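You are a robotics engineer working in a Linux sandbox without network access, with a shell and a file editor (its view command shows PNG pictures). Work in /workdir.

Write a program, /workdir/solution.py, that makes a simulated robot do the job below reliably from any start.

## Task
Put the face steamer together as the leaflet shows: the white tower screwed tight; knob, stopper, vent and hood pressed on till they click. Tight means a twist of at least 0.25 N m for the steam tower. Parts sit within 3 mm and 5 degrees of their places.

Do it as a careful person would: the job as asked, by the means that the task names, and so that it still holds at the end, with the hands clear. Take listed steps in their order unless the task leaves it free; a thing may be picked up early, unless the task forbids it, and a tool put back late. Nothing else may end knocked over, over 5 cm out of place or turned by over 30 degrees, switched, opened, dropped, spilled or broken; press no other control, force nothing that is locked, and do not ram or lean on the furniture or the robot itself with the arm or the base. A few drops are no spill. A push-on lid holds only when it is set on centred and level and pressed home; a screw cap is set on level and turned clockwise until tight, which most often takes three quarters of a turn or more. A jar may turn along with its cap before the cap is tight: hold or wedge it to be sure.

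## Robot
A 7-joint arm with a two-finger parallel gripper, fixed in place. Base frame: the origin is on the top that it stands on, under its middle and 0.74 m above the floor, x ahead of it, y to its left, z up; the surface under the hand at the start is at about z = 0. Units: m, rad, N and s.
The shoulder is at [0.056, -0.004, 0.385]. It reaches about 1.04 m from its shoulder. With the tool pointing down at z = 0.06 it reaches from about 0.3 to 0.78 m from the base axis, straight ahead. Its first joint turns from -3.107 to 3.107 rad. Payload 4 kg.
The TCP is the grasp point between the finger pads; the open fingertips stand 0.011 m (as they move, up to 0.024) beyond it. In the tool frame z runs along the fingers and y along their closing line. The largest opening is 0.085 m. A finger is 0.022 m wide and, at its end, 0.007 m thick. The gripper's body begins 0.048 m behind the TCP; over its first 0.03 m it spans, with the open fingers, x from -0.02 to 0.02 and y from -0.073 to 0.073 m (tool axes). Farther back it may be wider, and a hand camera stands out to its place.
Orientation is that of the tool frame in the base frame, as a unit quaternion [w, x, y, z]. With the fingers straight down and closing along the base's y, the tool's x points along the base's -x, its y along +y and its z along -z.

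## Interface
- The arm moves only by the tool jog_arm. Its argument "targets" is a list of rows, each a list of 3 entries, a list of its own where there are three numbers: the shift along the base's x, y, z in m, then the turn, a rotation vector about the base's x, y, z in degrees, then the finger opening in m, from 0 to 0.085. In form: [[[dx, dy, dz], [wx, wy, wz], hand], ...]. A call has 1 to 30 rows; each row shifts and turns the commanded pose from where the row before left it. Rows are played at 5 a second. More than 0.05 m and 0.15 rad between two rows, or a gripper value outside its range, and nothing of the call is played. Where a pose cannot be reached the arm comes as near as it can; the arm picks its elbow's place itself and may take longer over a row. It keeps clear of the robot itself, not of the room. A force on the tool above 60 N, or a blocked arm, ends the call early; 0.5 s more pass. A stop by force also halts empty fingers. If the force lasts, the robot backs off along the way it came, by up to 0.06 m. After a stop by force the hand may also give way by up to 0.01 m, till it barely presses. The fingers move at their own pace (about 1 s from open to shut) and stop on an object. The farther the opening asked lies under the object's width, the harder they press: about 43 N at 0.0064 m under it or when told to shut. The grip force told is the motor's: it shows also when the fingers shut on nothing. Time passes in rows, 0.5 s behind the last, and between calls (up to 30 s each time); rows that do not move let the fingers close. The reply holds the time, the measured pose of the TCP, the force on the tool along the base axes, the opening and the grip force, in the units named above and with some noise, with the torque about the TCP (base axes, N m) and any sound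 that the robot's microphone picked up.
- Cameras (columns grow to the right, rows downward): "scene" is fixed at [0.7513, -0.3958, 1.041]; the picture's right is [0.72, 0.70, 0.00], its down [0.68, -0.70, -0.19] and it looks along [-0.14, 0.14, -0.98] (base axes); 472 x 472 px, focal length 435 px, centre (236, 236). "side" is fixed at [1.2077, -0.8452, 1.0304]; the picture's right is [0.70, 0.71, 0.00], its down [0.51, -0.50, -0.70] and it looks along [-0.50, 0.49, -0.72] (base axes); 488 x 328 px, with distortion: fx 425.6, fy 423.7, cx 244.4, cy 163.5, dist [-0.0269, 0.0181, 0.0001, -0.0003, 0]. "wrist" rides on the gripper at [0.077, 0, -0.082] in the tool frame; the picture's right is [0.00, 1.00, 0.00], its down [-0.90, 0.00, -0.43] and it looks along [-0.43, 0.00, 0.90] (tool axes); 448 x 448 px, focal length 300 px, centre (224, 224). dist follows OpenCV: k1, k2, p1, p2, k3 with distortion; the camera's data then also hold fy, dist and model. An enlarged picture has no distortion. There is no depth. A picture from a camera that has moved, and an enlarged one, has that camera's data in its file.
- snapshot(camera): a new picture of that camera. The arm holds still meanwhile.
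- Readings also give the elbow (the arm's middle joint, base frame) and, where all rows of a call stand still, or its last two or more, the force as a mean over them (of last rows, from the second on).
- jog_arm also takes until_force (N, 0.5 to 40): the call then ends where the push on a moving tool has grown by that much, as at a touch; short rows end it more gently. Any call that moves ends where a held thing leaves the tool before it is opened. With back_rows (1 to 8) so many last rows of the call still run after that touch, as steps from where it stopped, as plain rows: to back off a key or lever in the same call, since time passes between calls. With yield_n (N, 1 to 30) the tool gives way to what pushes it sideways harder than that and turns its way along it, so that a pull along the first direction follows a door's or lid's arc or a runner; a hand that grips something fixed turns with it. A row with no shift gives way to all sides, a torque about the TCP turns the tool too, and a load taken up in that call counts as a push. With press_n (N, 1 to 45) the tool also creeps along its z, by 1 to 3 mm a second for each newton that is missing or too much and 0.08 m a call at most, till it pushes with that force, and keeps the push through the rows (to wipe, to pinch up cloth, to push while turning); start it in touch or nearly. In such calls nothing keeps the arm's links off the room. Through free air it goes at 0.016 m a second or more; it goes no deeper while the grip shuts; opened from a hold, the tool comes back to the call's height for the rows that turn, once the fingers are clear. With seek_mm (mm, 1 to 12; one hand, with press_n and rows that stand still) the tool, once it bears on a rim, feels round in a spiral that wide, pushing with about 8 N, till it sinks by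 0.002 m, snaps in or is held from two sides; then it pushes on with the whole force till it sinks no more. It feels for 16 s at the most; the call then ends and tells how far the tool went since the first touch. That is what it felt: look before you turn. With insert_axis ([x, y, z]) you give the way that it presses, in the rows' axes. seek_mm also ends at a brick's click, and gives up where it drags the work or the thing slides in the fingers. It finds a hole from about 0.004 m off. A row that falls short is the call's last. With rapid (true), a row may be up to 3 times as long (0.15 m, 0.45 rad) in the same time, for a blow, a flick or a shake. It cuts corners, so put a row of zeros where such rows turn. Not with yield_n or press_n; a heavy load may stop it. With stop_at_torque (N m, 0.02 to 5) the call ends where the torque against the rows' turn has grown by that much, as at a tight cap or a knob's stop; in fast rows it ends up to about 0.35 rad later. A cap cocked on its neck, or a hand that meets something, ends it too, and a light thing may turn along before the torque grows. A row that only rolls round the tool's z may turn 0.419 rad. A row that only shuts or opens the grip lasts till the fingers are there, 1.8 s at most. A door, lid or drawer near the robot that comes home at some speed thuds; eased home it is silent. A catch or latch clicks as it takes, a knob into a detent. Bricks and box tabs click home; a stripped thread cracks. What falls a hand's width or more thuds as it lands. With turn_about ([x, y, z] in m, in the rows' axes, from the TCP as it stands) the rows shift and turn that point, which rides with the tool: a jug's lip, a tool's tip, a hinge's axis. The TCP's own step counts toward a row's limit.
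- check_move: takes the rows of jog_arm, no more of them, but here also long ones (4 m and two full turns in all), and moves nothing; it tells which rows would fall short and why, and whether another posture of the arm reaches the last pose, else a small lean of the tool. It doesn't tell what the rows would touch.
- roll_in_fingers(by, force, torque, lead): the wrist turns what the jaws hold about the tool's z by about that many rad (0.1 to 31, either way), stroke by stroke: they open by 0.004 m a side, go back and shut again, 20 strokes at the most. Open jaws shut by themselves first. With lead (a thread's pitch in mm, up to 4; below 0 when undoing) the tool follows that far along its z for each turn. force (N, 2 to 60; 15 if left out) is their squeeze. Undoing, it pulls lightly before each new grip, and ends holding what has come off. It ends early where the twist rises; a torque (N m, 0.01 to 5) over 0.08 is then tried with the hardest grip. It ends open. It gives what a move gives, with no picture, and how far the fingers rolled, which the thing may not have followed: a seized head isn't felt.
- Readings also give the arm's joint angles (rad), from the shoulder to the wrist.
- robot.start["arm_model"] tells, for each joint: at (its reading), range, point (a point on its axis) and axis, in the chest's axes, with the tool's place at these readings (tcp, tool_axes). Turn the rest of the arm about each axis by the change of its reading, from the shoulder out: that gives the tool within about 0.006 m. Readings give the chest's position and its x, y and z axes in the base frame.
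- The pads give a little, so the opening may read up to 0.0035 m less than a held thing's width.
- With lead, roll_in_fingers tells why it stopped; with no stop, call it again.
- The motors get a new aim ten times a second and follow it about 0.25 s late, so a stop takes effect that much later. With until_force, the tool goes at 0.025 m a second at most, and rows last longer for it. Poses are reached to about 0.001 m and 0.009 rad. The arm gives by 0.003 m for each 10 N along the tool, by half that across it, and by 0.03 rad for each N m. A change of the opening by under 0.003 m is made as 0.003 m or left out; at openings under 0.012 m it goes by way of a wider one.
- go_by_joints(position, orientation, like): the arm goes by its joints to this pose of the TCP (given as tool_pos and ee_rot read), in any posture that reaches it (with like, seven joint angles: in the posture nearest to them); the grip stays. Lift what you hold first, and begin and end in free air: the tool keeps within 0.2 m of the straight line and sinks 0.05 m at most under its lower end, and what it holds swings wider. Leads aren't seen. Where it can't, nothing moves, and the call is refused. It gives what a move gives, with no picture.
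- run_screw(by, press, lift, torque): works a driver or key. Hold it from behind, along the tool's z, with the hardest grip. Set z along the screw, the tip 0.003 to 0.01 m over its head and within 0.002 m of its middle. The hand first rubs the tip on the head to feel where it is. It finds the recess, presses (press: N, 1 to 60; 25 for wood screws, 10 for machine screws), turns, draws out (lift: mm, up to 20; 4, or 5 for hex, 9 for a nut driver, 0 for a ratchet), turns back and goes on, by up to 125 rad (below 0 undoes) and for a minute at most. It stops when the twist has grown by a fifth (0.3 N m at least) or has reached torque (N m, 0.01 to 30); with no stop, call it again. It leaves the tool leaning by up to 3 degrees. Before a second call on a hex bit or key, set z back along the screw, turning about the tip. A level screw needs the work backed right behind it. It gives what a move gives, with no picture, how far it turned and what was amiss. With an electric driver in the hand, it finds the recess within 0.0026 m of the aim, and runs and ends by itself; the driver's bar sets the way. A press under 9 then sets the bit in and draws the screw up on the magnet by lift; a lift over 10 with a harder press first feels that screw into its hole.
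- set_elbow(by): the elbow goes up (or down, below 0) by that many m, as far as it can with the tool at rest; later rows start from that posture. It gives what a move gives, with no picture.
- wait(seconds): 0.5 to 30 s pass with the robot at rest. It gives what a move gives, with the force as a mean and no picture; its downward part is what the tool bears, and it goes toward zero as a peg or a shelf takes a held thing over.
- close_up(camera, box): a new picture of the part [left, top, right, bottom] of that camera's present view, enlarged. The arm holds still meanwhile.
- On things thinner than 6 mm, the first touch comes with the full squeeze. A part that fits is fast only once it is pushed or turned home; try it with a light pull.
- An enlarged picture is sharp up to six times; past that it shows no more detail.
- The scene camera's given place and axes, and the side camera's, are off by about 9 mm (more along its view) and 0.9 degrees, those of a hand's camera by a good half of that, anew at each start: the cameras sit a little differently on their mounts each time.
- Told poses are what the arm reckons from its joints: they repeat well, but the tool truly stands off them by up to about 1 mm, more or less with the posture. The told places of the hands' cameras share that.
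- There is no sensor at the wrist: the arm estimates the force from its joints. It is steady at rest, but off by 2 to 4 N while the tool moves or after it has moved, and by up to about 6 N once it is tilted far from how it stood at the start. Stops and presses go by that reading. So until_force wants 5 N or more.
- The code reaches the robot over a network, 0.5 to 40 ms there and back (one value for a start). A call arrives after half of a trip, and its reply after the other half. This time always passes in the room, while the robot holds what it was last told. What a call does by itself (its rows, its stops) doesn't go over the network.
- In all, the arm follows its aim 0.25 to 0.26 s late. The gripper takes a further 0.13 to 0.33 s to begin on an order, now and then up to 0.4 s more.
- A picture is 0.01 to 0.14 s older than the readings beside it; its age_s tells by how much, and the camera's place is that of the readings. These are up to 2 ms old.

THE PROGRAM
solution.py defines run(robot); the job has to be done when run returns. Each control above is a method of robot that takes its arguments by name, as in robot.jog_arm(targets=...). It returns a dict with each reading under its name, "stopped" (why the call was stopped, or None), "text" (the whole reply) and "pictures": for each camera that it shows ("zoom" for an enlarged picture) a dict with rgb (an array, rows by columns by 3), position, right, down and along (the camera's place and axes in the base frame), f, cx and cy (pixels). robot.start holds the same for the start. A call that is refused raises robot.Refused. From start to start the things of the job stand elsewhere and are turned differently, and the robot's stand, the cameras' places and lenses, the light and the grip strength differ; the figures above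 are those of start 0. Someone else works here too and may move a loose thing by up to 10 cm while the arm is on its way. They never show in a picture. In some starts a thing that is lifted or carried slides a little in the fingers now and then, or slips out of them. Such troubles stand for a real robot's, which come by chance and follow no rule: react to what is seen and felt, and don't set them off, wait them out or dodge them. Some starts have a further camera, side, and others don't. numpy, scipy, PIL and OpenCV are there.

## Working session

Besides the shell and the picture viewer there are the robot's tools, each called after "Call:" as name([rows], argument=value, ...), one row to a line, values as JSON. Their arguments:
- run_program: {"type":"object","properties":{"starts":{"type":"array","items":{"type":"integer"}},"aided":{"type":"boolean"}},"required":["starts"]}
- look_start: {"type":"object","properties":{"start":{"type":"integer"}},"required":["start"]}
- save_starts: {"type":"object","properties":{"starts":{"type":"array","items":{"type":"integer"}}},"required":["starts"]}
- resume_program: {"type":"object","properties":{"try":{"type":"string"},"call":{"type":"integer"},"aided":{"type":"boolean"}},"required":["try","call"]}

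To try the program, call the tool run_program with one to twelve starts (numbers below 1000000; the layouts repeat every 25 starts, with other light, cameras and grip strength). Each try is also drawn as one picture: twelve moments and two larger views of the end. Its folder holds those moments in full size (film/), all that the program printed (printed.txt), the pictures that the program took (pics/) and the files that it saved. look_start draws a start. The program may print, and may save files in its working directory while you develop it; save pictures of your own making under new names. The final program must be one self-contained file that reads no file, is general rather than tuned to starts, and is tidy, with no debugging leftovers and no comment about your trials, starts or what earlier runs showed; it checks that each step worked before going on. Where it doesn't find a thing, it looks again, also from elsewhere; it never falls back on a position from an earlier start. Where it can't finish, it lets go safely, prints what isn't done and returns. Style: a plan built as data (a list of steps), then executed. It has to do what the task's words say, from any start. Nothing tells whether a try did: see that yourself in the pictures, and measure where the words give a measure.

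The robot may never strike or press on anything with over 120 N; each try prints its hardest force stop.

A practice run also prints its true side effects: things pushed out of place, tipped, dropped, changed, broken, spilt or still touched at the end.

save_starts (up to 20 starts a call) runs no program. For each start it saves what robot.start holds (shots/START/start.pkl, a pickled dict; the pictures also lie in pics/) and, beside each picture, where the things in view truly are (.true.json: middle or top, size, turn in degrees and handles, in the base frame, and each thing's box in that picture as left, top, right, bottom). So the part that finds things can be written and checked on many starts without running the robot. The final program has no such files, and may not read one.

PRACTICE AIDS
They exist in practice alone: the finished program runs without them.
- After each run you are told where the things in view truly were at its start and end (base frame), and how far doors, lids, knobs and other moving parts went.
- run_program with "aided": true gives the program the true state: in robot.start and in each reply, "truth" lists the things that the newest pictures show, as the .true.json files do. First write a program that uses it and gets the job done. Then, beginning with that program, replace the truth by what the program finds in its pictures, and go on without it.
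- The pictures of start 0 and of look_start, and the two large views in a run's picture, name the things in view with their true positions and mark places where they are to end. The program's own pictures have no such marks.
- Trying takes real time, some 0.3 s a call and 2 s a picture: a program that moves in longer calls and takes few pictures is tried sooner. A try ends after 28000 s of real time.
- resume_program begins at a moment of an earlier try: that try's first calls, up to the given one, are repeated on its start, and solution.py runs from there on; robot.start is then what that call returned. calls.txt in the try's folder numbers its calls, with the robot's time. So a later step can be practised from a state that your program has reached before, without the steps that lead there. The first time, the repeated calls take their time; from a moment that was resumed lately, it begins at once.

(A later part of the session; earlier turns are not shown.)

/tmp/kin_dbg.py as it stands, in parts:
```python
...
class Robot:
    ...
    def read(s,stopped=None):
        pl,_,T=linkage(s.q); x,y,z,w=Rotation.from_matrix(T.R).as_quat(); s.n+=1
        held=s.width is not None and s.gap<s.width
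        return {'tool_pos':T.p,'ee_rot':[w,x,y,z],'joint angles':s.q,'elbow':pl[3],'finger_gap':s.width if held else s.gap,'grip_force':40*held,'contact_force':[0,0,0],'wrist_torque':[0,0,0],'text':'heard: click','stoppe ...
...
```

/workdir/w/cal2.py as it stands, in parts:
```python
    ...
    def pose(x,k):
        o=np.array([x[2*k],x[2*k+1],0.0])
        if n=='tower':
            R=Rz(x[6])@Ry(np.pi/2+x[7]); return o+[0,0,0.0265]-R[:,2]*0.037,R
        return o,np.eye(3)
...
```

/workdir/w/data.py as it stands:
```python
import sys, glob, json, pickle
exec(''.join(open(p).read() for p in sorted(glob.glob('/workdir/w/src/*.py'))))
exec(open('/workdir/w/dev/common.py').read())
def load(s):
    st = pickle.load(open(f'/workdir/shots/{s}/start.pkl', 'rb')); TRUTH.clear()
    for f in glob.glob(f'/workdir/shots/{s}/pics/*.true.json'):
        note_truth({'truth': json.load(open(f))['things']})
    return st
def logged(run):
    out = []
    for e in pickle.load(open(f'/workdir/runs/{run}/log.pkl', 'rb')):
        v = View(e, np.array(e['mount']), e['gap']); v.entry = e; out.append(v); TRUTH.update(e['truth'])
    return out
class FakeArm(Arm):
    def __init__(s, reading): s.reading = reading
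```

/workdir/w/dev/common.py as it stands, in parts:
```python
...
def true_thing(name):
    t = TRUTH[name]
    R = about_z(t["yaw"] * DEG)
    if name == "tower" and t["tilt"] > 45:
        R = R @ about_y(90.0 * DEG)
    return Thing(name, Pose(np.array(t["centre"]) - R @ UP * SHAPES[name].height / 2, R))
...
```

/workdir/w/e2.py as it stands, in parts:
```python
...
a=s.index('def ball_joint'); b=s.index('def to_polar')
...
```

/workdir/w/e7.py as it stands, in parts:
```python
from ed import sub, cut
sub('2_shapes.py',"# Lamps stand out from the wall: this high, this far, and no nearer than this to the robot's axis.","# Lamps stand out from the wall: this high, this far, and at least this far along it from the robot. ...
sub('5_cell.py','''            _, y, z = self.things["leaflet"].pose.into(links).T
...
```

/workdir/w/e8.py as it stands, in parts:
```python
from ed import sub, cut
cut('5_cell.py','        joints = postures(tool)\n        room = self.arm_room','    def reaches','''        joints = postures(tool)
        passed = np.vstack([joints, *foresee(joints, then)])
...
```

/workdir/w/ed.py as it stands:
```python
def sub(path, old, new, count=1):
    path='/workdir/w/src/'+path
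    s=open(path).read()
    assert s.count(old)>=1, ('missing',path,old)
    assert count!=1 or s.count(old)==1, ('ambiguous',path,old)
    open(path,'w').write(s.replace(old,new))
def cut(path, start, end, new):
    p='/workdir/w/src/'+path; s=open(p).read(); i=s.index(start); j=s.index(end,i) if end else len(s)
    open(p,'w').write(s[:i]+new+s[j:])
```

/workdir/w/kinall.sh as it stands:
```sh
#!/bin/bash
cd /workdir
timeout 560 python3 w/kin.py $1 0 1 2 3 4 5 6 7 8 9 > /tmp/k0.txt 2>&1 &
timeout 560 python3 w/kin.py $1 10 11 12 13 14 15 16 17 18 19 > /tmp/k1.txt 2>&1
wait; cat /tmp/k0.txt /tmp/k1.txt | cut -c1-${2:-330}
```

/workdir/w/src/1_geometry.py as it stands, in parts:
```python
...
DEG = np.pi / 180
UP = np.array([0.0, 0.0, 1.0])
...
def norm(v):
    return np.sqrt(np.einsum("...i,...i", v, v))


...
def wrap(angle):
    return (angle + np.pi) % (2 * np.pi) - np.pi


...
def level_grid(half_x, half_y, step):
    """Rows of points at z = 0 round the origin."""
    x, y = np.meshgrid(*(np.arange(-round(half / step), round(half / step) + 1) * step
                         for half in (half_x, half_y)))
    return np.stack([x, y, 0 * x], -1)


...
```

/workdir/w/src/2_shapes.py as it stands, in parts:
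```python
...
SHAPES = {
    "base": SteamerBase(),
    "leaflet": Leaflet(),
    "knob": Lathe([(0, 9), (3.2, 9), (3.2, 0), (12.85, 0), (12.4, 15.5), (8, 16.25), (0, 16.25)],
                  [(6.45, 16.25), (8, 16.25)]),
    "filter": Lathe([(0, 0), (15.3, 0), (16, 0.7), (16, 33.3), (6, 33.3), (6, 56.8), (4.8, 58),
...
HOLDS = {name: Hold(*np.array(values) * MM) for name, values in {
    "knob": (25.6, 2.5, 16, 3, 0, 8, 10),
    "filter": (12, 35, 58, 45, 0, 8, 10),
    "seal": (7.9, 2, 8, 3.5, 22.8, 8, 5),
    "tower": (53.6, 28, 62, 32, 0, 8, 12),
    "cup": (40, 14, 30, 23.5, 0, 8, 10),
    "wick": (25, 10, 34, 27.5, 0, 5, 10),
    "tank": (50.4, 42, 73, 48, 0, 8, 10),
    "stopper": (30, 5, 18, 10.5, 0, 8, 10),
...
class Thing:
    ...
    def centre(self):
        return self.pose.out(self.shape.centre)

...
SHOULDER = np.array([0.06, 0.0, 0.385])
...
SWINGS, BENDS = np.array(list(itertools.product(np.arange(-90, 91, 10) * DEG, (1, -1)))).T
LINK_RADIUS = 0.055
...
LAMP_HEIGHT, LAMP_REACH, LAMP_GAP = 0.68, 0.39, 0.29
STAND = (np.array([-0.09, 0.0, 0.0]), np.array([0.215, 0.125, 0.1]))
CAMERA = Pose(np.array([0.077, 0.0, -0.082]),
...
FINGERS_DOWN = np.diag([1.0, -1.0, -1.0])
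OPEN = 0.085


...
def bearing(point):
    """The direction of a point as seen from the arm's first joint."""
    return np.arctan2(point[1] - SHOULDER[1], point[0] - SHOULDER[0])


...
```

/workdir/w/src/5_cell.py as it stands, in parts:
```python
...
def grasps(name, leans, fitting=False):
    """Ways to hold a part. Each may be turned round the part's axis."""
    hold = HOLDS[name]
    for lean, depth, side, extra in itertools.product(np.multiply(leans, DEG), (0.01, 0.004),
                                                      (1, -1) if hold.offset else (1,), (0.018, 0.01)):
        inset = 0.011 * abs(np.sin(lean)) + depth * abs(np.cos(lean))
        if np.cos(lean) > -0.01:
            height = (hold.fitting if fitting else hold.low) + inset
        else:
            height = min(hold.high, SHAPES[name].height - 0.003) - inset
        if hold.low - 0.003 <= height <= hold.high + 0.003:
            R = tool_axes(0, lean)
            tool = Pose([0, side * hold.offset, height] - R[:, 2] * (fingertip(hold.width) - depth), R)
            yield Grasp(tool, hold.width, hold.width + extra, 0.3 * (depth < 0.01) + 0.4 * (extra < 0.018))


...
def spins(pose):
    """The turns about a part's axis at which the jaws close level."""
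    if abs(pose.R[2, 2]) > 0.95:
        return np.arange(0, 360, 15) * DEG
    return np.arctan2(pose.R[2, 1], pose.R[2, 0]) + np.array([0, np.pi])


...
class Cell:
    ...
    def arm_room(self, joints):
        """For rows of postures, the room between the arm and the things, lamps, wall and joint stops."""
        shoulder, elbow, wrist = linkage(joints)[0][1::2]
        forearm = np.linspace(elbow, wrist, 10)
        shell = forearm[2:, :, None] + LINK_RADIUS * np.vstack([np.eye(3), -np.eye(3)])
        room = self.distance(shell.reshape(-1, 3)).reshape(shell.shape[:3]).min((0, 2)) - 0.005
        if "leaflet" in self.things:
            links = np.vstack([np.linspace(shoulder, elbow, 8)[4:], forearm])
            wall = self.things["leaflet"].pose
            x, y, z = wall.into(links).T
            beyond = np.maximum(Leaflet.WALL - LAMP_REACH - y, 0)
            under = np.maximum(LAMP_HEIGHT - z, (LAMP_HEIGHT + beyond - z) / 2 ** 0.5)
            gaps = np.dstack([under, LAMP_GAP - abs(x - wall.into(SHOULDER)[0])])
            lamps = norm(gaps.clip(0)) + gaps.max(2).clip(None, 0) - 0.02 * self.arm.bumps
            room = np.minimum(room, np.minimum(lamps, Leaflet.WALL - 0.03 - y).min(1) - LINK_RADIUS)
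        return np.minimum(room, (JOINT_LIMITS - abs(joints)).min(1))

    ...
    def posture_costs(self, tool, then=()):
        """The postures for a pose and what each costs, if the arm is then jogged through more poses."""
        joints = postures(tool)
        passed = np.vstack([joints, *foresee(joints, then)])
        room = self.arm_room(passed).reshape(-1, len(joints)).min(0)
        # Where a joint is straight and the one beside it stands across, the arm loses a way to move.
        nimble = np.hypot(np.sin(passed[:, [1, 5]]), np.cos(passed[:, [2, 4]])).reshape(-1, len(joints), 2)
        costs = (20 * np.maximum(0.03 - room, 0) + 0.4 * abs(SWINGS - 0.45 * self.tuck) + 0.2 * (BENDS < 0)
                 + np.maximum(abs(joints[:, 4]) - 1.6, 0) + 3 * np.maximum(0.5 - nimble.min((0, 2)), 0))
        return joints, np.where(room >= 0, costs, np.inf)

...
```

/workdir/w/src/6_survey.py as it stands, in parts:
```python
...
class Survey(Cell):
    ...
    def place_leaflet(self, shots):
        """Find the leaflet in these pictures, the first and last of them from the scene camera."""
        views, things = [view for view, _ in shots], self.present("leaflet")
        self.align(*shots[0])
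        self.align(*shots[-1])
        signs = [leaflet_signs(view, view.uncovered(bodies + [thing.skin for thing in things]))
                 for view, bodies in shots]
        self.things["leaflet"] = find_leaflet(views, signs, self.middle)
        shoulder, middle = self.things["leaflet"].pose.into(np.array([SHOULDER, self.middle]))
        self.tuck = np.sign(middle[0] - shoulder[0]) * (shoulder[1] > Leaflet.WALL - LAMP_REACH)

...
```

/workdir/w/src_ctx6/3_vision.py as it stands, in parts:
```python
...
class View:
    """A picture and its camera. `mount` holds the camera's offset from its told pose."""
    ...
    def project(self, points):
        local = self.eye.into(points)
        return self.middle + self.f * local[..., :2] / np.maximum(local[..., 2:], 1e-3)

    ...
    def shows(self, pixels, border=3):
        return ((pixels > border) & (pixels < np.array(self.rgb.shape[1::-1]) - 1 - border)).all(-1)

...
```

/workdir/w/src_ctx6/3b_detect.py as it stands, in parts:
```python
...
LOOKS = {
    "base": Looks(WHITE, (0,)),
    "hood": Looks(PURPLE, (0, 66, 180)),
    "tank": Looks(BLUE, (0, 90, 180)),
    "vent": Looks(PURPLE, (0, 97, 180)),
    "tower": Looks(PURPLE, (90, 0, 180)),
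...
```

View /workdir/shots/19/pics/000_scene.png

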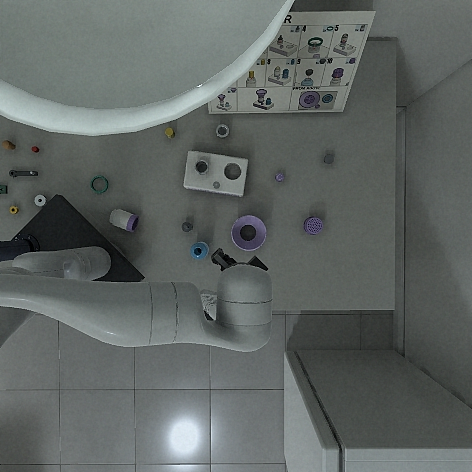

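```bash
cd /workdir; grep -c . runs/03[012]_*/printed.txt; grep -h -v "in place" runs/03[012]_*/printed.txt | cut -c1-110 | sort | uniq -c | sort -rn | head -30; grep -H "slipped\|left the tool" runs/03[012]_*/say.txt | cut -c1-170 | head -30; python3 - <<'EOF'
exec(open('/workdir/w/data.py').read())
for s in range(20):
    load(s); t=true_thing('tower'); rs={n:norm((true_thing(n).centre-SHOULDER)[:2]) for n in LOOKS}; lo=min(rs,key=rs.get); hi=max(rs,key=rs.get)
    print(s,'tower r %.2f'%rs['tower'],'axis rel %.0f'%(wrap(np.arctan2(t.pose.R[1,2],t.pose.R[0,2])-bearing(t.centre))/DEG),t.centre.round(2),lo,round(rs[lo],2),hi,round(rs[hi],2),'base %.2f'%rs['base'])
EOF
```

```text
runs/030_start0/printed.txt:12
runs/030_start8/printed.txt:16
runs/031_start1/printed.txt:11
runs/031_start10/printed.txt:14
runs/031_start2/printed.txt:11
runs/031_start3/printed.txt:16
runs/031_start5/printed.txt:11
runs/031_start8/printed.txt:10
runs/032_start11/printed.txt:26
runs/032_start12/printed.txt:10
runs/032_start13/printed.txt:10
runs/032_start14/printed.txt:22
runs/032_start4/printed.txt:10
runs/032_start6/printed.txt:13
runs/032_start7/printed.txt:9
runs/032_start9/printed.txt:11
      9 wick: the fingers did not close on it as they should
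      8 tower: there is no clear way for the arm
      7 tank: the tank can't be found
      7 tank: the arm did not get where it should (stopped in row 2: the arm was blocked (forearm on something outside
      7 knob: there is no way to take it
      6 tower: it can't be held so that it can be fitted
      6 filter: the hand met something on its way down
      4 seal: the arm did not get where it should (stopped in row 3: the held thing left the tool; the commanded pose 
      3 tower: the base is no longer where it was
      3 tower: the base has been moved
      3 knob: the arm did not get where it should (stopped in row 3: the arm was blocked; the commanded pose is now th
      2 wick: it does not go onto its seat
      1 wick: it is no longer where it was
      1 wick: it has slid too far in the fingers
      1 tower: the arm did not get where it should (stopped in row 2: the held thing left the tool; the commanded pose
      1 tower: the arm did not get where it should (stopped in row 10: the held thing left the tool; the commanded pos
      1 tank: the arm did not get where it should (stopped in row 5: the held thing left the tool; the commanded pose 
      1 tank: the arm did not get where it should (stopped in row 5: the arm was blocked (forearm on something outside
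      1 stopper: it is no longer where it was
      1 solution.py:1907: RuntimeWarning: invalid value encountered in arccos
      1 seal: it stands 2 mm too high
      1 seal: it stands 16 mm too high
      1 seal: it stands 12 mm too high
      1 knob: the arm did not get where it should (stopped in row 6: the arm was blocked (upper arm on something outsi
      1 knob: the arm did not get where it should (stopped in row 3: the arm was blocked (upper arm on something outsi
      1 knob: it is not on its seat
      1 hood: the arm did not get where it should (stopped in row 1: the held thing left the tool; the commanded pose 
      1 filter: the arm did not get where it should (stopped in row 9: the held thing left the tool; the commanded pos
      1 filter: it is no longer where it was
      1 filter: it has slipped out of the fingers
runs/031_start1/say.txt:[119] BACK OFF the arm did not get where it should (stopped in row 9: the held thing left the tool; the commanded pose is now the measured one)
runs/031_start2/say.txt:[207] BACK OFF the arm did not get where it should (stopped in row 10: the held thing left the tool; the commanded pose is now the measured one)
runs/031_start5/say.txt:[724] BACK OFF the arm did not get where it should (stopped in row 1: the held thing left the tool; the commanded pose is now the measured one)
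runs/032_start11/say.txt:[272] BACK OFF the arm did not get where it should (stopped in row 3: the held thing left the tool; the commanded pose is now the measured one)
runs/032_start11/say.txt:[296] BACK OFF the arm did not get where it should (stopped in row 3: the held thing left the tool; the commanded pose is now the measured one)
runs/032_start11/say.txt:[448] BACK OFF the arm did not get where it should (stopped in row 2: the held thing left the tool; the commanded pose is now the measured one)
runs/032_start11/say.txt:[1083] BACK OFF the arm did not get where it should (stopped in row 5: the held thing left the tool; the commanded pose is now the measured one)
runs/032_start14/say.txt:[199] BACK OFF the arm did not get where it should (stopped in row 3: the held thing left the tool; the commanded pose is now the measured one)
runs/032_start14/say.txt:[215] BACK OFF the arm did not get where it should (stopped in row 3: the held thing left the tool; the commanded pose is now the measured one)
runs/032_start4/say.txt:[226] BACK OFF it has slipped out of the fingers
0 tower r 0.55 axis rel 44 [ 0.41 -0.43  0.03] cup 0.28 vent 0.84 base 0.47
1 tower r 0.29 axis rel -20 [ 0.35 -0.01  0.03] tower 0.29 stopper 0.76 base 0.51
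2 tower r 0.29 axis rel 67 [ 0.33 -0.1   0.03] tower 0.29 tank 0.81 base 0.40
3 tower r 0.43 axis rel -84 [-0.01 -0.43  0.03] wick 0.26 stopper 0.83 base 0.49
4 tower r 0.55 axis rel 143 [ 0.45 -0.38  0.03] cup 0.23 stopper 0.81 base 0.43
5 tower r 0.14 axis rel 2 [0.2  0.02 0.03] tower 0.14 knob 0.8 base 0.40
6 tower r 0.31 axis rel 130 [ 0.24 -0.25  0.03] cup 0.28 hood 0.84 base 0.64
7 tower r 0.35 axis rel -121 [0.38 0.13 0.03] cup 0.16 hood 0.9 base 0.61
8 tower r 0.65 axis rel -124 [0.67 0.23 0.03] knob 0.25 filter 0.71 base 0.48
9 tower r 0.30 axis rel -1 [0.34 0.09 0.03] cup 0.16 hood 0.83 base 0.46
10 tower r 0.59 axis rel 2 [ 0.49 -0.4   0.03] base 0.28 stopper 0.79 base 0.28
11 tower r 0.70 axis rel 15 [0.65 0.38 0.03] wick 0.28 hood 0.92 base 0.46
12 tower r 0.64 axis rel 34 [0.69 0.12 0.03] hood 0.29 cup 0.8 base 0.49
13 tower r 0.60 axis rel -54 [ 0.61 -0.25  0.03] filter 0.28 hood 0.9 base 0.37
14 tower r 0.42 axis rel -14 [ 0.22 -0.39  0.03] wick 0.25 stopper 0.77 base 0.39
15 tower r 0.23 axis rel 89 [ 0.21 -0.17  0.03] tower 0.23 stopper 0.79 base 0.45
16 tower r 0.27 axis rel 95 [ 0.22 -0.21  0.03] seal 0.26 stopper 0.86 base 0.42
17 tower r 0.53 axis rel 25 [0.53 0.24 0.03] wick 0.31 hood 0.82 base 0.57
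18 tower r 0.48 axis rel 158 [ 0.05 -0.48  0.03] seal 0.24 vent 0.72 base 0.43
19 tower r 0.14 axis rel 95 [0.19 0.04 0.03] tower 0.14 stopper 0.76 base 0.43
```

```bash
cd /workdir; ls shots/19/pics shots/5/pics shots/9/pics shots/7/pics; python3 - <<'EOF'
exec(open('/workdir/w/data.py').read())
ims=[]
for s in range(20):
    st=load(s)
    if 'side' not in st['pictures']: continue
    v=View(st['pictures']['side'],np.zeros(6)); c=v.project(np.array([0,0,0.05]))
    if not v.shows(c,30): continue
    S=4; x0,y0=int(max(0,min(c[0]-60,v.rgb.shape[1]-120))),int(max(0,min(c[1]-50,v.rgb.shape[0]-100)))
    im=cv2.resize(v.rgb[y0:y0+100,x0:x0+120],None,fx=S,fy=S,interpolation=cv2.INTER_CUBIC)
    for p in v.project(STAND[0]+STAND[1]*np.array([[a,b,z] for a in (-1,1) for b in (-1,1) for z in (0,1)])):
        cv2.circle(im,(int((p[0]-x0+.5)*S),int((p[1]-y0+.5)*S)),3,(255,0,0),-1)
    cv2.putText(im,str(s),(5,20),0,0.7,(255,255,0),2); ims.append(im)
print(len(ims)); ims=(ims+[ims[0]*0]*6)[:6]
cv2.imwrite('w/a.png',np.vstack([np.hstack(ims[:3]),np.hstack(ims[3:])])[...,::-1])
EOF
```

```text
shots/19/pics:
000_scene.json
000_scene.png
000_scene.true.json
000_side.json
000_side.png
000_side.true.json
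000_wrist.json
000_wrist.png
000_wrist.true.json

shots/5/pics:
000_scene.json
000_scene.png
000_scene.true.json
000_side.json
000_side.png
000_side.true.json
000_wrist.json
000_wrist.png
000_wrist.true.json

shots/7/pics:
000_scene.json
000_scene.png
000_scene.true.json
000_side.json
000_side.png
000_side.true.json
000_wrist.json
000_wrist.png
000_wrist.true.json

shots/9/pics:
000_scene.json
000_scene.png
000_scene.true.json
000_side.json
000_side.png
000_side.true.json
000_wrist.json
000_wrist.png
000_wrist.true.json
16
```

View /workdir/w/a.png

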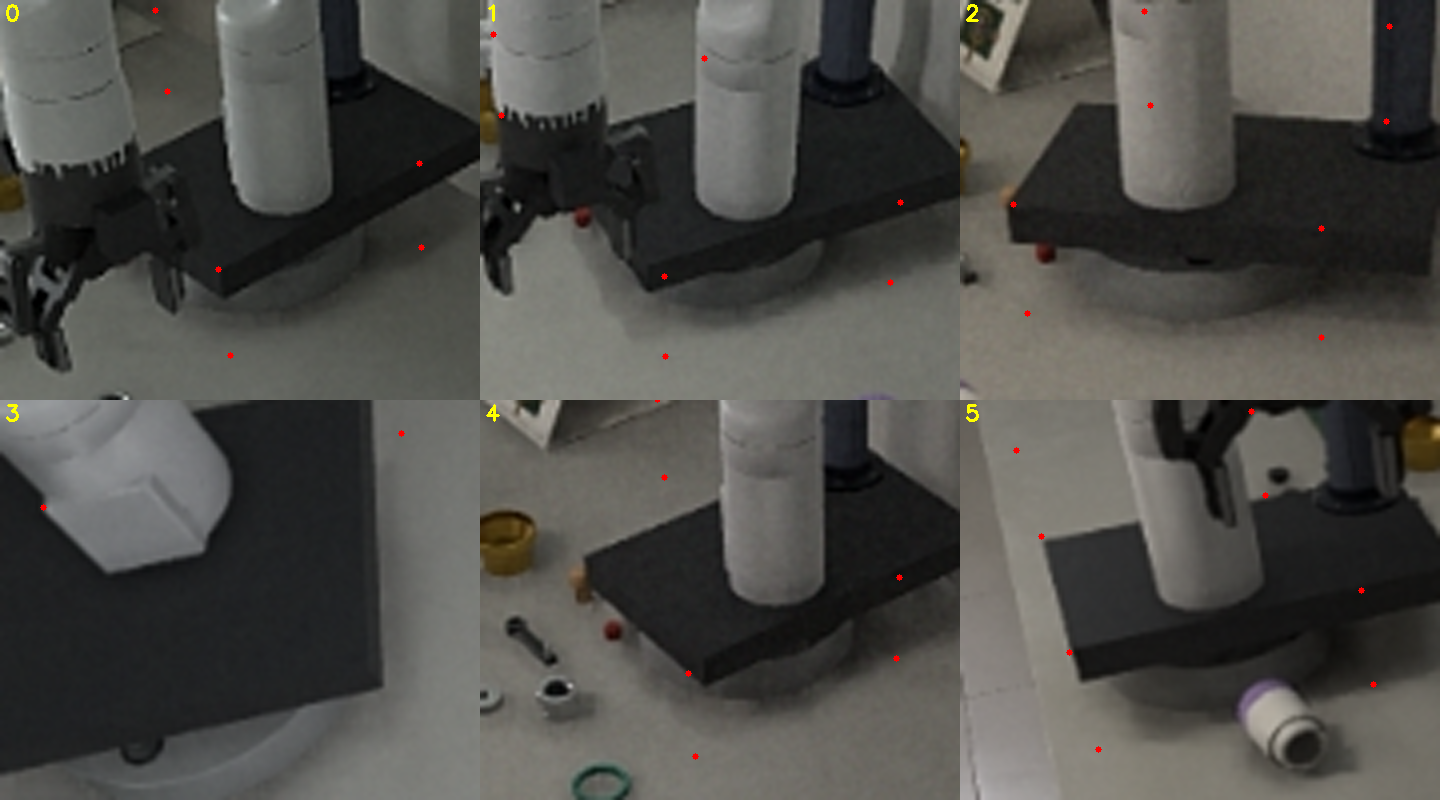

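```bash
cd /workdir; python3 - <<'EOF'
exec(open('/workdir/w/data.py').read())
ims=[]
for s in range(20):
    st=load(s)
    for cam in ('scene','side'):
        if cam not in st['pictures']: continue
        v=View(st['pictures'][cam],np.zeros(6))
        if not v.shows(v.project(np.array([0,0.1,0.1])),15): continue
        g=level_grid(0.4,0.4,0.003)[::-1]+UP*0.1
        im=np.clip(v.read(v.rgb.astype(np.float32),g)*1.5,0,255).astype(np.uint8).copy(); n=len(im)//2
        for k in range(-3,4):
            for j in range(-3,4): cv2.circle(im,(n+int(k*33.33),n+int(j*33.33)),1+(k==j==0),(255,0,0),-1)
        cv2.putText(im,f'{s} {cam}',(5,20),0,0.6,(255,255,0),2); ims.append(im)
print(len(ims)); ims=(ims+[ims[0]*0]*24)[:24]
cv2.imwrite('w/a.png',np.vstack([np.hstack(ims[i:i+6]) for i in range(0,24,6)])[...,::-1])
EOF
```

```text
25
```

View /workdir/w/a.png

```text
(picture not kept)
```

```bash
cd /workdir/w; cat > e10.py <<'EOF'
from ed import sub, cut
sub('2_shapes.py','STAND = (np.array([-0.09, 0.0, 0.0]), np.array([0.215, 0.125, 0.1]))','''STAND = (np.array([0.02, 0.033, 0.0]), np.array([0.108, 0.177, 0.103]))  # its middle and half size
MAST, MAST_RADIUS = np.array([-0.045, 0.165, 0.0]), 0.04  # it stands on the stand''')
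sub('5_cell.py','''        if "leaflet" in self.things:
            links = np.vstack([np.linspace(shoulder, elbow, 8)[4:], forearm])
''','''        links = np.vstack([np.linspace(shoulder, elbow, 8)[2:], forearm])
        room = np.minimum(room, norm((links - MAST)[..., :2]).min(0) - MAST_RADIUS - LINK_RADIUS)
        if "leaflet" in self.things:
''')
sub('2_shapes.py','"tower": (53.6, 28, 62,','"tower": (53.6, 2, 62,')
sub('2_shapes.py','"tank": (50.4, 42, 73,','"tank": (50.4, 2, 73,')
sub('2_shapes.py','OPEN = 0.085','OPEN = 0.085\nFINGER_REACH = 0.047  # how far the fingers can go over a thing before it meets the palm')
sub('5_cell.py','''    hold = HOLDS[name]
    for lean, depth''','''    hold, top = HOLDS[name], SHAPES[name].height
    for lean, depth''')
sub('5_cell.py','(hold.fitting if fitting else hold.low) + inset','(hold.fitting if fitting else max(hold.low, top - FINGER_REACH)) + inset')
sub('5_cell.py','min(hold.high, SHAPES[name].height - 0.003) - inset','min(hold.high, top - 0.003, FINGER_REACH) - inset')
sub('5_cell.py','''    """The turns about a part's axis at which the jaws close level."""''','''    """The turns about a part's axis at which the jaws close level, or nearly so."""''')
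sub('5_cell.py','+ np.array([0, np.pi])','+ np.add.outer([0, 180], [0, -15, 15, -30, 30]).ravel() * DEG')
EOF
python3 e10.py; cd ..; export OMP_NUM_THREADS=1 OPENBLAS_NUM_THREADS=1; w/kinall.sh 0 250
```

```text
0 tuck 1.0 cal 6 calls 342 hops 77 181s lamp 83/73/22 sw 0..57 lim -0.11 cpu 16 towe90:2.2/30 tw24 
1 tuck 1.0 cal 6 calls 338 hops 73 162s lamp 94/82/36 sw -0..57 lim -0.13 cpu 15 towe90:2.0/45 tw24 
2 tuck 1.0 cal 6 calls 339 hops 74 171s lamp -40/46/31 sw -10..57 lim -0.04 cpu 17 towe90:2.1/18 tw24 
3 tuck 1.0 cal 6 calls 336 hops 71 176s lamp 2/57/41 sw 0..47 lim -0.06 cpu 16 towe90:2.3/45 tw24 
4 tuck 1.0 cal 6 calls 345 hops 80 187s lamp -35/58/20 sw -0..47 lim -0.05 cpu 14 towe90:2.7/18 tw24 
5 tuck 0.0 cal 6 calls 339 hops 74 158s lamp 169/165/26 sw -24..28 lim -0.13 cpu 10 towe90:1.8/45 tw24 
6 tuck 1.0 cal 6 calls 346 hops 81 198s lamp -18/56/23 sw -0..47 lim -0.06 cpu 15 towe90:2.3/60 tw24 
7 tuck 0.0 cal 6 calls 359 hops 81 180s lamp 144/208/61 sw -27..45 lim -0.17 cpu 16 towe90:2.3/45 tw24 cup0:2.2/30 hood0:2.4/45 
8 tuck -0.0 cal 6 calls 342 hops 77 173s lamp 5/116/22 sw -38..19 lim -0.10 cpu 14 towe90:2.7/47 tw24 
9 tuck 0.0 cal 6 calls 344 hops 79 170s lamp 69/153/14 sw -16..43 lim -0.19 cpu 11 towe90:1.8/45 tw24 
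10 tuck 1.0 cal 6 calls 343 hops 78 180s lamp -29/56/18 sw 0..56 lim -0.08 cpu 16 towe90:2.0/18 tw24 
11 tuck 0.0 cal 6 calls 385 hops 94 206s lamp 178/172/51 sw -20..38 lim -0.10 cpu 20 towe90:1.0/0 towe90:2.0/60 tw24 hood0:2.4/45 
12 tuck -0.0 cal 6 calls 332 hops 67 160s lamp 275/214/66 sw -27..39 lim -0.17 cpu 11 towe90:2.6/23 tw24 
13 tuck 1.0 cal 6 calls 363 hops 85 203s lamp 116/97/35 sw -9..86 lim -0.10 cpu 20 towe90:2.2/18 tw24 hood0:2.4/45 
14 tuck 1.0 cal 6 calls 345 hops 80 183s lamp 137/82/24 sw 0..56 lim -0.08 cpu 15 towe90:2.0/30 tw24 
15 tuck 1.0 cal 6 calls 356 hops 91 204s lamp 36/91/29 sw -19..85 lim -0.04 cpu 19 towe90:2.4/30 tw24 
16 tuck 1.0 cal 6 calls 354 hops 89 215s lamp -4/59/40 sw 0..86 lim -0.07 cpu 19 towe90:2.5/45 tw24 
17 tuck 0.0 cal 6 calls 352 hops 87 183s lamp 129/196/42 sw -85..28 lim -0.10 cpu 16 towe90:1.9/18 tw24 
18 tuck 1.0 cal 6 calls 338 hops 73 173s lamp 120/87/36 sw 0..47 lim -0.04 cpu 15 towe90:3.6/23 tw24 
19 tuck 0.0 cal 6 calls 339 hops 74 175s lamp 135/177/25 sw -26..10 lim -0.08 cpu 13 towe90:4.1/35 tw24 
```

```bash
cd /workdir/w; python3 - <<'EOF'
from ed import sub
sub('5_cell.py','''0.4 * abs(SWINGS - 0.45 * self.tuck) + 0.2 * (BENDS < 0)''','''0.6 * (SWINGS - 0.45 * self.tuck) ** 2 + 0.2 * (BENDS < 0)''')
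EOF
cd ..; python3 w/build.py w/dev/common.py w/dev/watch.py; python3 -c "import ast;ast.parse(open('solution.py').read())"; cat w/rep.py
```

```text
"""rep.py run [starts]: anomalies of a run"""
import sys, glob, re, os
run=sys.argv[1]
dirs=[f'/workdir/runs/{run}_start{s}' for s in sys.argv[2:]] or sorted(glob.glob(f'/workdir/runs/{run}_start*'))
nums=lambda t:[float(x) for x in re.findall(r'-?\d+\.?\d*',t)]
for d in dirs:
    L=open(d+'/say.txt').read().replace('np.float64','').split('\n'); T=open(d+'/trace.txt').read().split('\n')
    out=[]; done=[]; lo={}
    for l in L:
        w=l.split()
        if len(w)<2: continue
        e=re.search(r'err\[([^\]]*)\]',l); e=max(map(abs,nums(e.group(1)))) if e else 0
        if w[1]=='DONE': done.append(f"{w[2][:4]}{w[0]}")
        elif w[1]=='BACK' and 'None' not in l: out.append(l)
        elif w[1]=='confirm' and ((w[3]=='True' and e>12) or (w[3]=='False' and e<6 and nums(l)[2]>0.4)): out.append(l)
        elif w[1]=='leaflet' and e>15: out.append(l)
        elif w[1]=='surveyed': done.append(f"survey{w[0]}")
        elif w[1]=='sight' and (e>2 or nums(l)[1]<0.42): out.append(l)
        elif w[1]=='seat' and (e>1 or nums(l)[1]<0.45): out.append(l)
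        elif w[1]=='hold':
            sl=nums(l[l.index('slid'):l.index('err')] if 'err' in l else l[l.index('slid'):])[:6]
            if max(map(abs,sl))>0.05 or e>2: out.append(l)
        elif w[1]=='on' and 'true' in l:
            n=nums(l)
            if n[1]<0.5 or abs(n[3]-n[5]*1000)>3.1 or abs(n[4]-n[7])>3.5: out.append(l)
        elif w[1]=='PICK' and nums(l)[1]>2.2: out.append(l)
        elif w[1]=='put': done.append('put')
        elif w[1]=='twist' and w[3]=='True': done.append('Mz%.2f'%nums(l)[4])
    for t in T:
        if 'seek_mm' in t: out.append(f"[{t.split()[0]}] seek")
        if 'thud' in t or 'crack' in t or 'above 60' in t or 'blocked' in t: out.append(f"[{t.split()[0]}] "+t[t.rindex('['):][:110])
    out.sort(key=lambda l:nums(l)[0])
    print('==',os.path.basename(d),' '.join(done))
    for l in out[:int(os.environ.get('N',14))]: print('  ',re.sub(' +',' ',l)[:160])
    if len(out)>int(os.environ.get('N',14)): print('   ...',len(out))
    p=open(d+'/printed.txt').read()
    if 'Traceback' in p or 'Error' in p or 'Stopped' in p: print(p[-700:])
```

Call:
run_program(starts=[4,6,14,19], aided=true)

```text
start 4: the program ran to its end; ended at 808 s after 600 calls; force stops 0; side effects: none; picture: runs/034_start4/film.png
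truly, at the start (base frame, m): steamer base middle [0.436, -0.212, 0.036], turned -1.0 degrees; scale filter middle [0.336, -0.324, 0.029], turned 80.0 degrees; teal boiler seal middle [0.114, -0.248, 0.004], turned 144.0 degrees; aroma cup middle [-0.007, -0.22, 0.015], turned 87.0 degrees; lemon scent wick middle [0.435, -0.105, 0.018], turned -167.0 degrees; blue water tank middle [0.693, -0.405, 0.046], turned -1.0 degrees; timer knob middle [0.68, -0.283, 0.008], turned -137.0 degrees; steam tower middle [0.451, -0.382, 0.027], turned 99.0 degrees; purple steam vent middle [0.704, -0.055, 0.018], turned -6.0 degrees; steam hood middle [0.53, -0.078, 0.033], turned 96.0 degrees; tank stopper middle [0.791, -0.343, 0.01], turned 157.0 degrees; steamer leaflet middle [0.67, 0.109, 0.133], turned 0.0 degrees
truly, at the end (base frame, m): steamer base middle [0.436, -0.213, 0.036], turned -1.0 degrees; scale filter middle [0.395, -0.204, 0.057], turned 94.0 degrees; teal boiler seal middle [0.395, -0.204, 0.056], turned 154.0 degrees; aroma cup middle [0.395, -0.205, 0.127], turned 163.0 degrees; lemon scent wick middle [0.394, -0.205, 0.134], turned 163.0 degrees; blue water tank middle [0.487, -0.202, 0.074], turned 14.0 degrees; timer knob middle [0.444, -0.25, 0.062], turned -163.0 degrees; steam tower middle [0.395, -0.204, 0.097], turned 173.0 degrees; purple steam vent middle [0.395, -0.204, 0.139], turned -36.0 degrees; steam hood middle [0.395, -0.204, 0.16], turned 66.0 degrees; tank stopper middle [0.487, -0.202, 0.121], turned 158.0 degrees; steamer leaflet middle [0.67, 0.109, 0.133], turned 0.0 degrees
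knob: in place
filter: in place
seal: in place
tower: in place
cup: in place
wick: in place
tank: in place
stopper: in place
vent: in place
hood: in place

start 6: the program ran to its end; ended at 412 s after 315 calls; force stops 0; side effects: none; picture: runs/034_start6/film.png
truly, at the start (base frame, m): steamer base middle [0.614, -0.312, 0.036], turned -166.0 degrees; scale filter middle [0.329, -0.192, 0.029], turned -75.0 degrees; teal boiler seal middle [0.231, -0.441, 0.004], turned 33.0 degrees; aroma cup middle [0.317, -0.113, 0.015], turned 126.0 degrees; lemon scent wick middle [0.43, -0.391, 0.018], turned 52.0 degrees; blue water tank middle [0.411, -0.255, 0.046], turned -12.0 degrees; timer knob middle [0.462, -0.119, 0.008], turned 153.0 degrees; steam tower middle [0.243, -0.252, 0.027], turned 76.0 degrees; purple steam vent middle [0.668, -0.13, 0.018], turned -158.0 degrees; steam hood middle [0.871, -0.221, 0.033], turned -142.0 degrees; tank stopper middle [0.554, -0.131, 0.01], turned 9.0 degrees; steamer leaflet middle [0.642, 0.104, 0.133], turned -1.0 degrees
truly, at the end (base frame, m): steamer base middle [0.614, -0.312, 0.036], turned -166.0 degrees; scale filter middle [0.657, -0.31, 0.057], turned -59.0 degrees; teal boiler seal middle [0.657, -0.31, 0.056], turned 79.0 degrees; aroma cup middle [0.317, -0.113, 0.015], turned 126.0 degrees; lemon scent wick middle [0.43, -0.391, 0.018], turned 52.0 degrees; blue water tank middle [0.411, -0.255, 0.046], turned -12.0 degrees; timer knob middle [0.597, -0.278, 0.062], turned 154.0 degrees; steam tower middle [0.24, -0.251, 0.027], turned 161.0 degrees; purple steam vent middle [0.668, -0.13, 0.018], turned -158.0 degrees; steam hood middle [0.871, -0.221, 0.033],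 turned -142.0 degrees; tank stopper middle [0.554, -0.131, 0.01], turned 9.0 degrees; fineness ring middle [-0.065, -0.272, 0.006], turned 0.0 degrees; red spindle cap middle [-0.08, -0.112, 0.008], turned 0.0 degrees; mill crank middle [-0.118, -0.187, 0.012], turned 0.0 degrees; flanged bush middle [-0.145, -0.302, 0.009], turned 0.0 degrees; crank knob middle [-0.155, -0.102, 0.019], turned 0.0 degrees
knob: in place
filter: in place
seal: in place
tower: the robot refused a move (it found no way there; nothing moved)
tower: the robot refused a move (it found no way there; nothing moved)
tower: the robot refused a move (it found no way there; nothing moved)
tower: the robot refused a move (it found no way there; nothing moved)
tower: the robot refused a move (it found no way there; nothing moved)
tower: the robot refused a move (it found no way there; nothing moved)
tower: the robot refused a move (it found no way there; nothing moved)
tower: the robot refused a move (it found no way there; nothing moved)
tower: the robot refused a move (it found no way there; nothing moved)
tower: the robot refused a move (it found no way there; nothing moved)
Stopped: the robot refused a move (it found no way there; nothing moved). Not fitted: tower, cup, wick, tank, stopper, vent, hood.

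start 14: the program ran to its end; ended at 770 s after 578 calls; force stops 0; side effects: none; picture: runs/034_start14/film.png
truly, at the start (base frame, m): steamer base middle [0.395, -0.202, 0.036], turned 0.0 degrees; scale filter middle [0.55, -0.272, 0.029], turned -5.0 degrees; teal boiler seal middle [0.372, -0.396, 0.004], turned -54.0 degrees; aroma cup middle [0.297, -0.103, 0.015], turned 11.0 degrees; lemon scent wick middle [0.236, -0.179, 0.018], turned -96.0 degrees; blue water tank middle [0.582, -0.199, 0.046], turned -118.0 degrees; timer knob middle [0.178, -0.241, 0.008], turned -119.0 degrees; steam tower middle [0.218, -0.387, 0.027], turned -82.0 degrees; purple steam vent middle [0.666, -0.379, 0.018], turned -123.0 degrees; steam hood middle [0.758, -0.186, 0.033], turned -8.0 degrees; tank stopper middle [0.762, -0.31, 0.01], turned 10.0 degrees
truly, at the end (base frame, m): steamer base middle [0.395, -0.203, 0.036], turned -1.0 degrees; scale filter middle [0.354, -0.194, 0.057], turned -21.0 degrees; teal boiler seal middle [0.354, -0.195, 0.056], turned -40.0 degrees; aroma cup middle [0.353, -0.195, 0.127], turned 11.0 degrees; lemon scent wick middle [0.353, -0.195, 0.134], turned -66.0 degrees; blue water tank middle [0.446, -0.192, 0.074], turned -118.0 degrees; timer knob middle [0.403, -0.24, 0.062], turned -89.0 degrees; steam tower middle [0.354, -0.195, 0.097], turned 144.0 degrees; purple steam vent middle [0.354, -0.195, 0.139], turned -123.0 degrees; steam hood middle [0.354, -0.195, 0.16], turned -23.0 degrees; tank stopper middle [0.446, -0.192, 0.121], turned 11.0 degrees; steamer leaflet middle [0.666, 0.082, 0.133], turned 0.0 degrees
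knob: in place
filter: in place
seal: things have been moved
seal: in place
tower: in place
cup: in place
wick: in place
tank: in place
stopper: in place
vent: in place
hood: in place

start 19: the program ran to its end; ended at 789 s after 585 calls; force stops 0; side effects: none; picture: runs/034_start19/film.png
truly, at the start (base frame, m): steamer base middle [0.491, -0.057, 0.036], turned -54.0 degrees; scale filter middle [0.312, -0.108, 0.029], turned -160.0 degrees; teal boiler seal middle [0.21, 0.184, 0.004], turned 107.0 degrees; aroma cup middle [0.598, 0.022, 0.015], turned -107.0 degrees; lemon scent wick middle [0.481, 0.134, 0.018], turned -162.0 degrees; blue water tank middle [0.29, -0.188, 0.046], turned 172.0 degrees; timer knob middle [0.626, -0.203, 0.008], turned 106.0 degrees; steam tower middle [0.19, 0.045, 0.027], turned 114.0 degrees; purple steam vent middle [0.593, -0.384, 0.018], turned 81.0 degrees; steam hood middle [0.433, -0.256, 0.033], turned -3.0 degrees; tank stopper middle [0.772, -0.272, 0.01], turned -60.0 degrees
truly, at the end (base frame, m): steamer base middle [0.491, -0.056, 0.036], turned -54.0 degrees; scale filter middle [0.473, -0.018, 0.057], turned -131.0 degrees; teal boiler seal middle [0.474, -0.017, 0.056], turned 103.0 degrees; aroma cup middle [0.473, -0.017, 0.127], turned -110.0 degrees; lemon scent wick middle [0.472, -0.018, 0.134], turned -177.0 degrees; blue water tank middle [0.531, -0.089, 0.074], turned -158.0 degrees; timer knob middle [0.466, -0.084, 0.062], turned 106.0 degrees; steam tower middle [0.473, -0.017, 0.097], turned -174.0 degrees; purple steam vent middle [0.473, -0.017, 0.139], turned 110.0 degrees; steam hood middle [0.473, -0.017, 0.16], turned 27.0 degrees; tank stopper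 middle [0.531, -0.089, 0.121], turned -60.0 degrees; steamer leaflet middle [0.828, 0.018, 0.133], turned -44.0 degrees
knob: in place
filter: in place
seal: in place
tower: in place
cup: it is no longer where it was
cup: in place
wick: in place
tank: in place
stopper: in place
vent: in place
hood: in place
```

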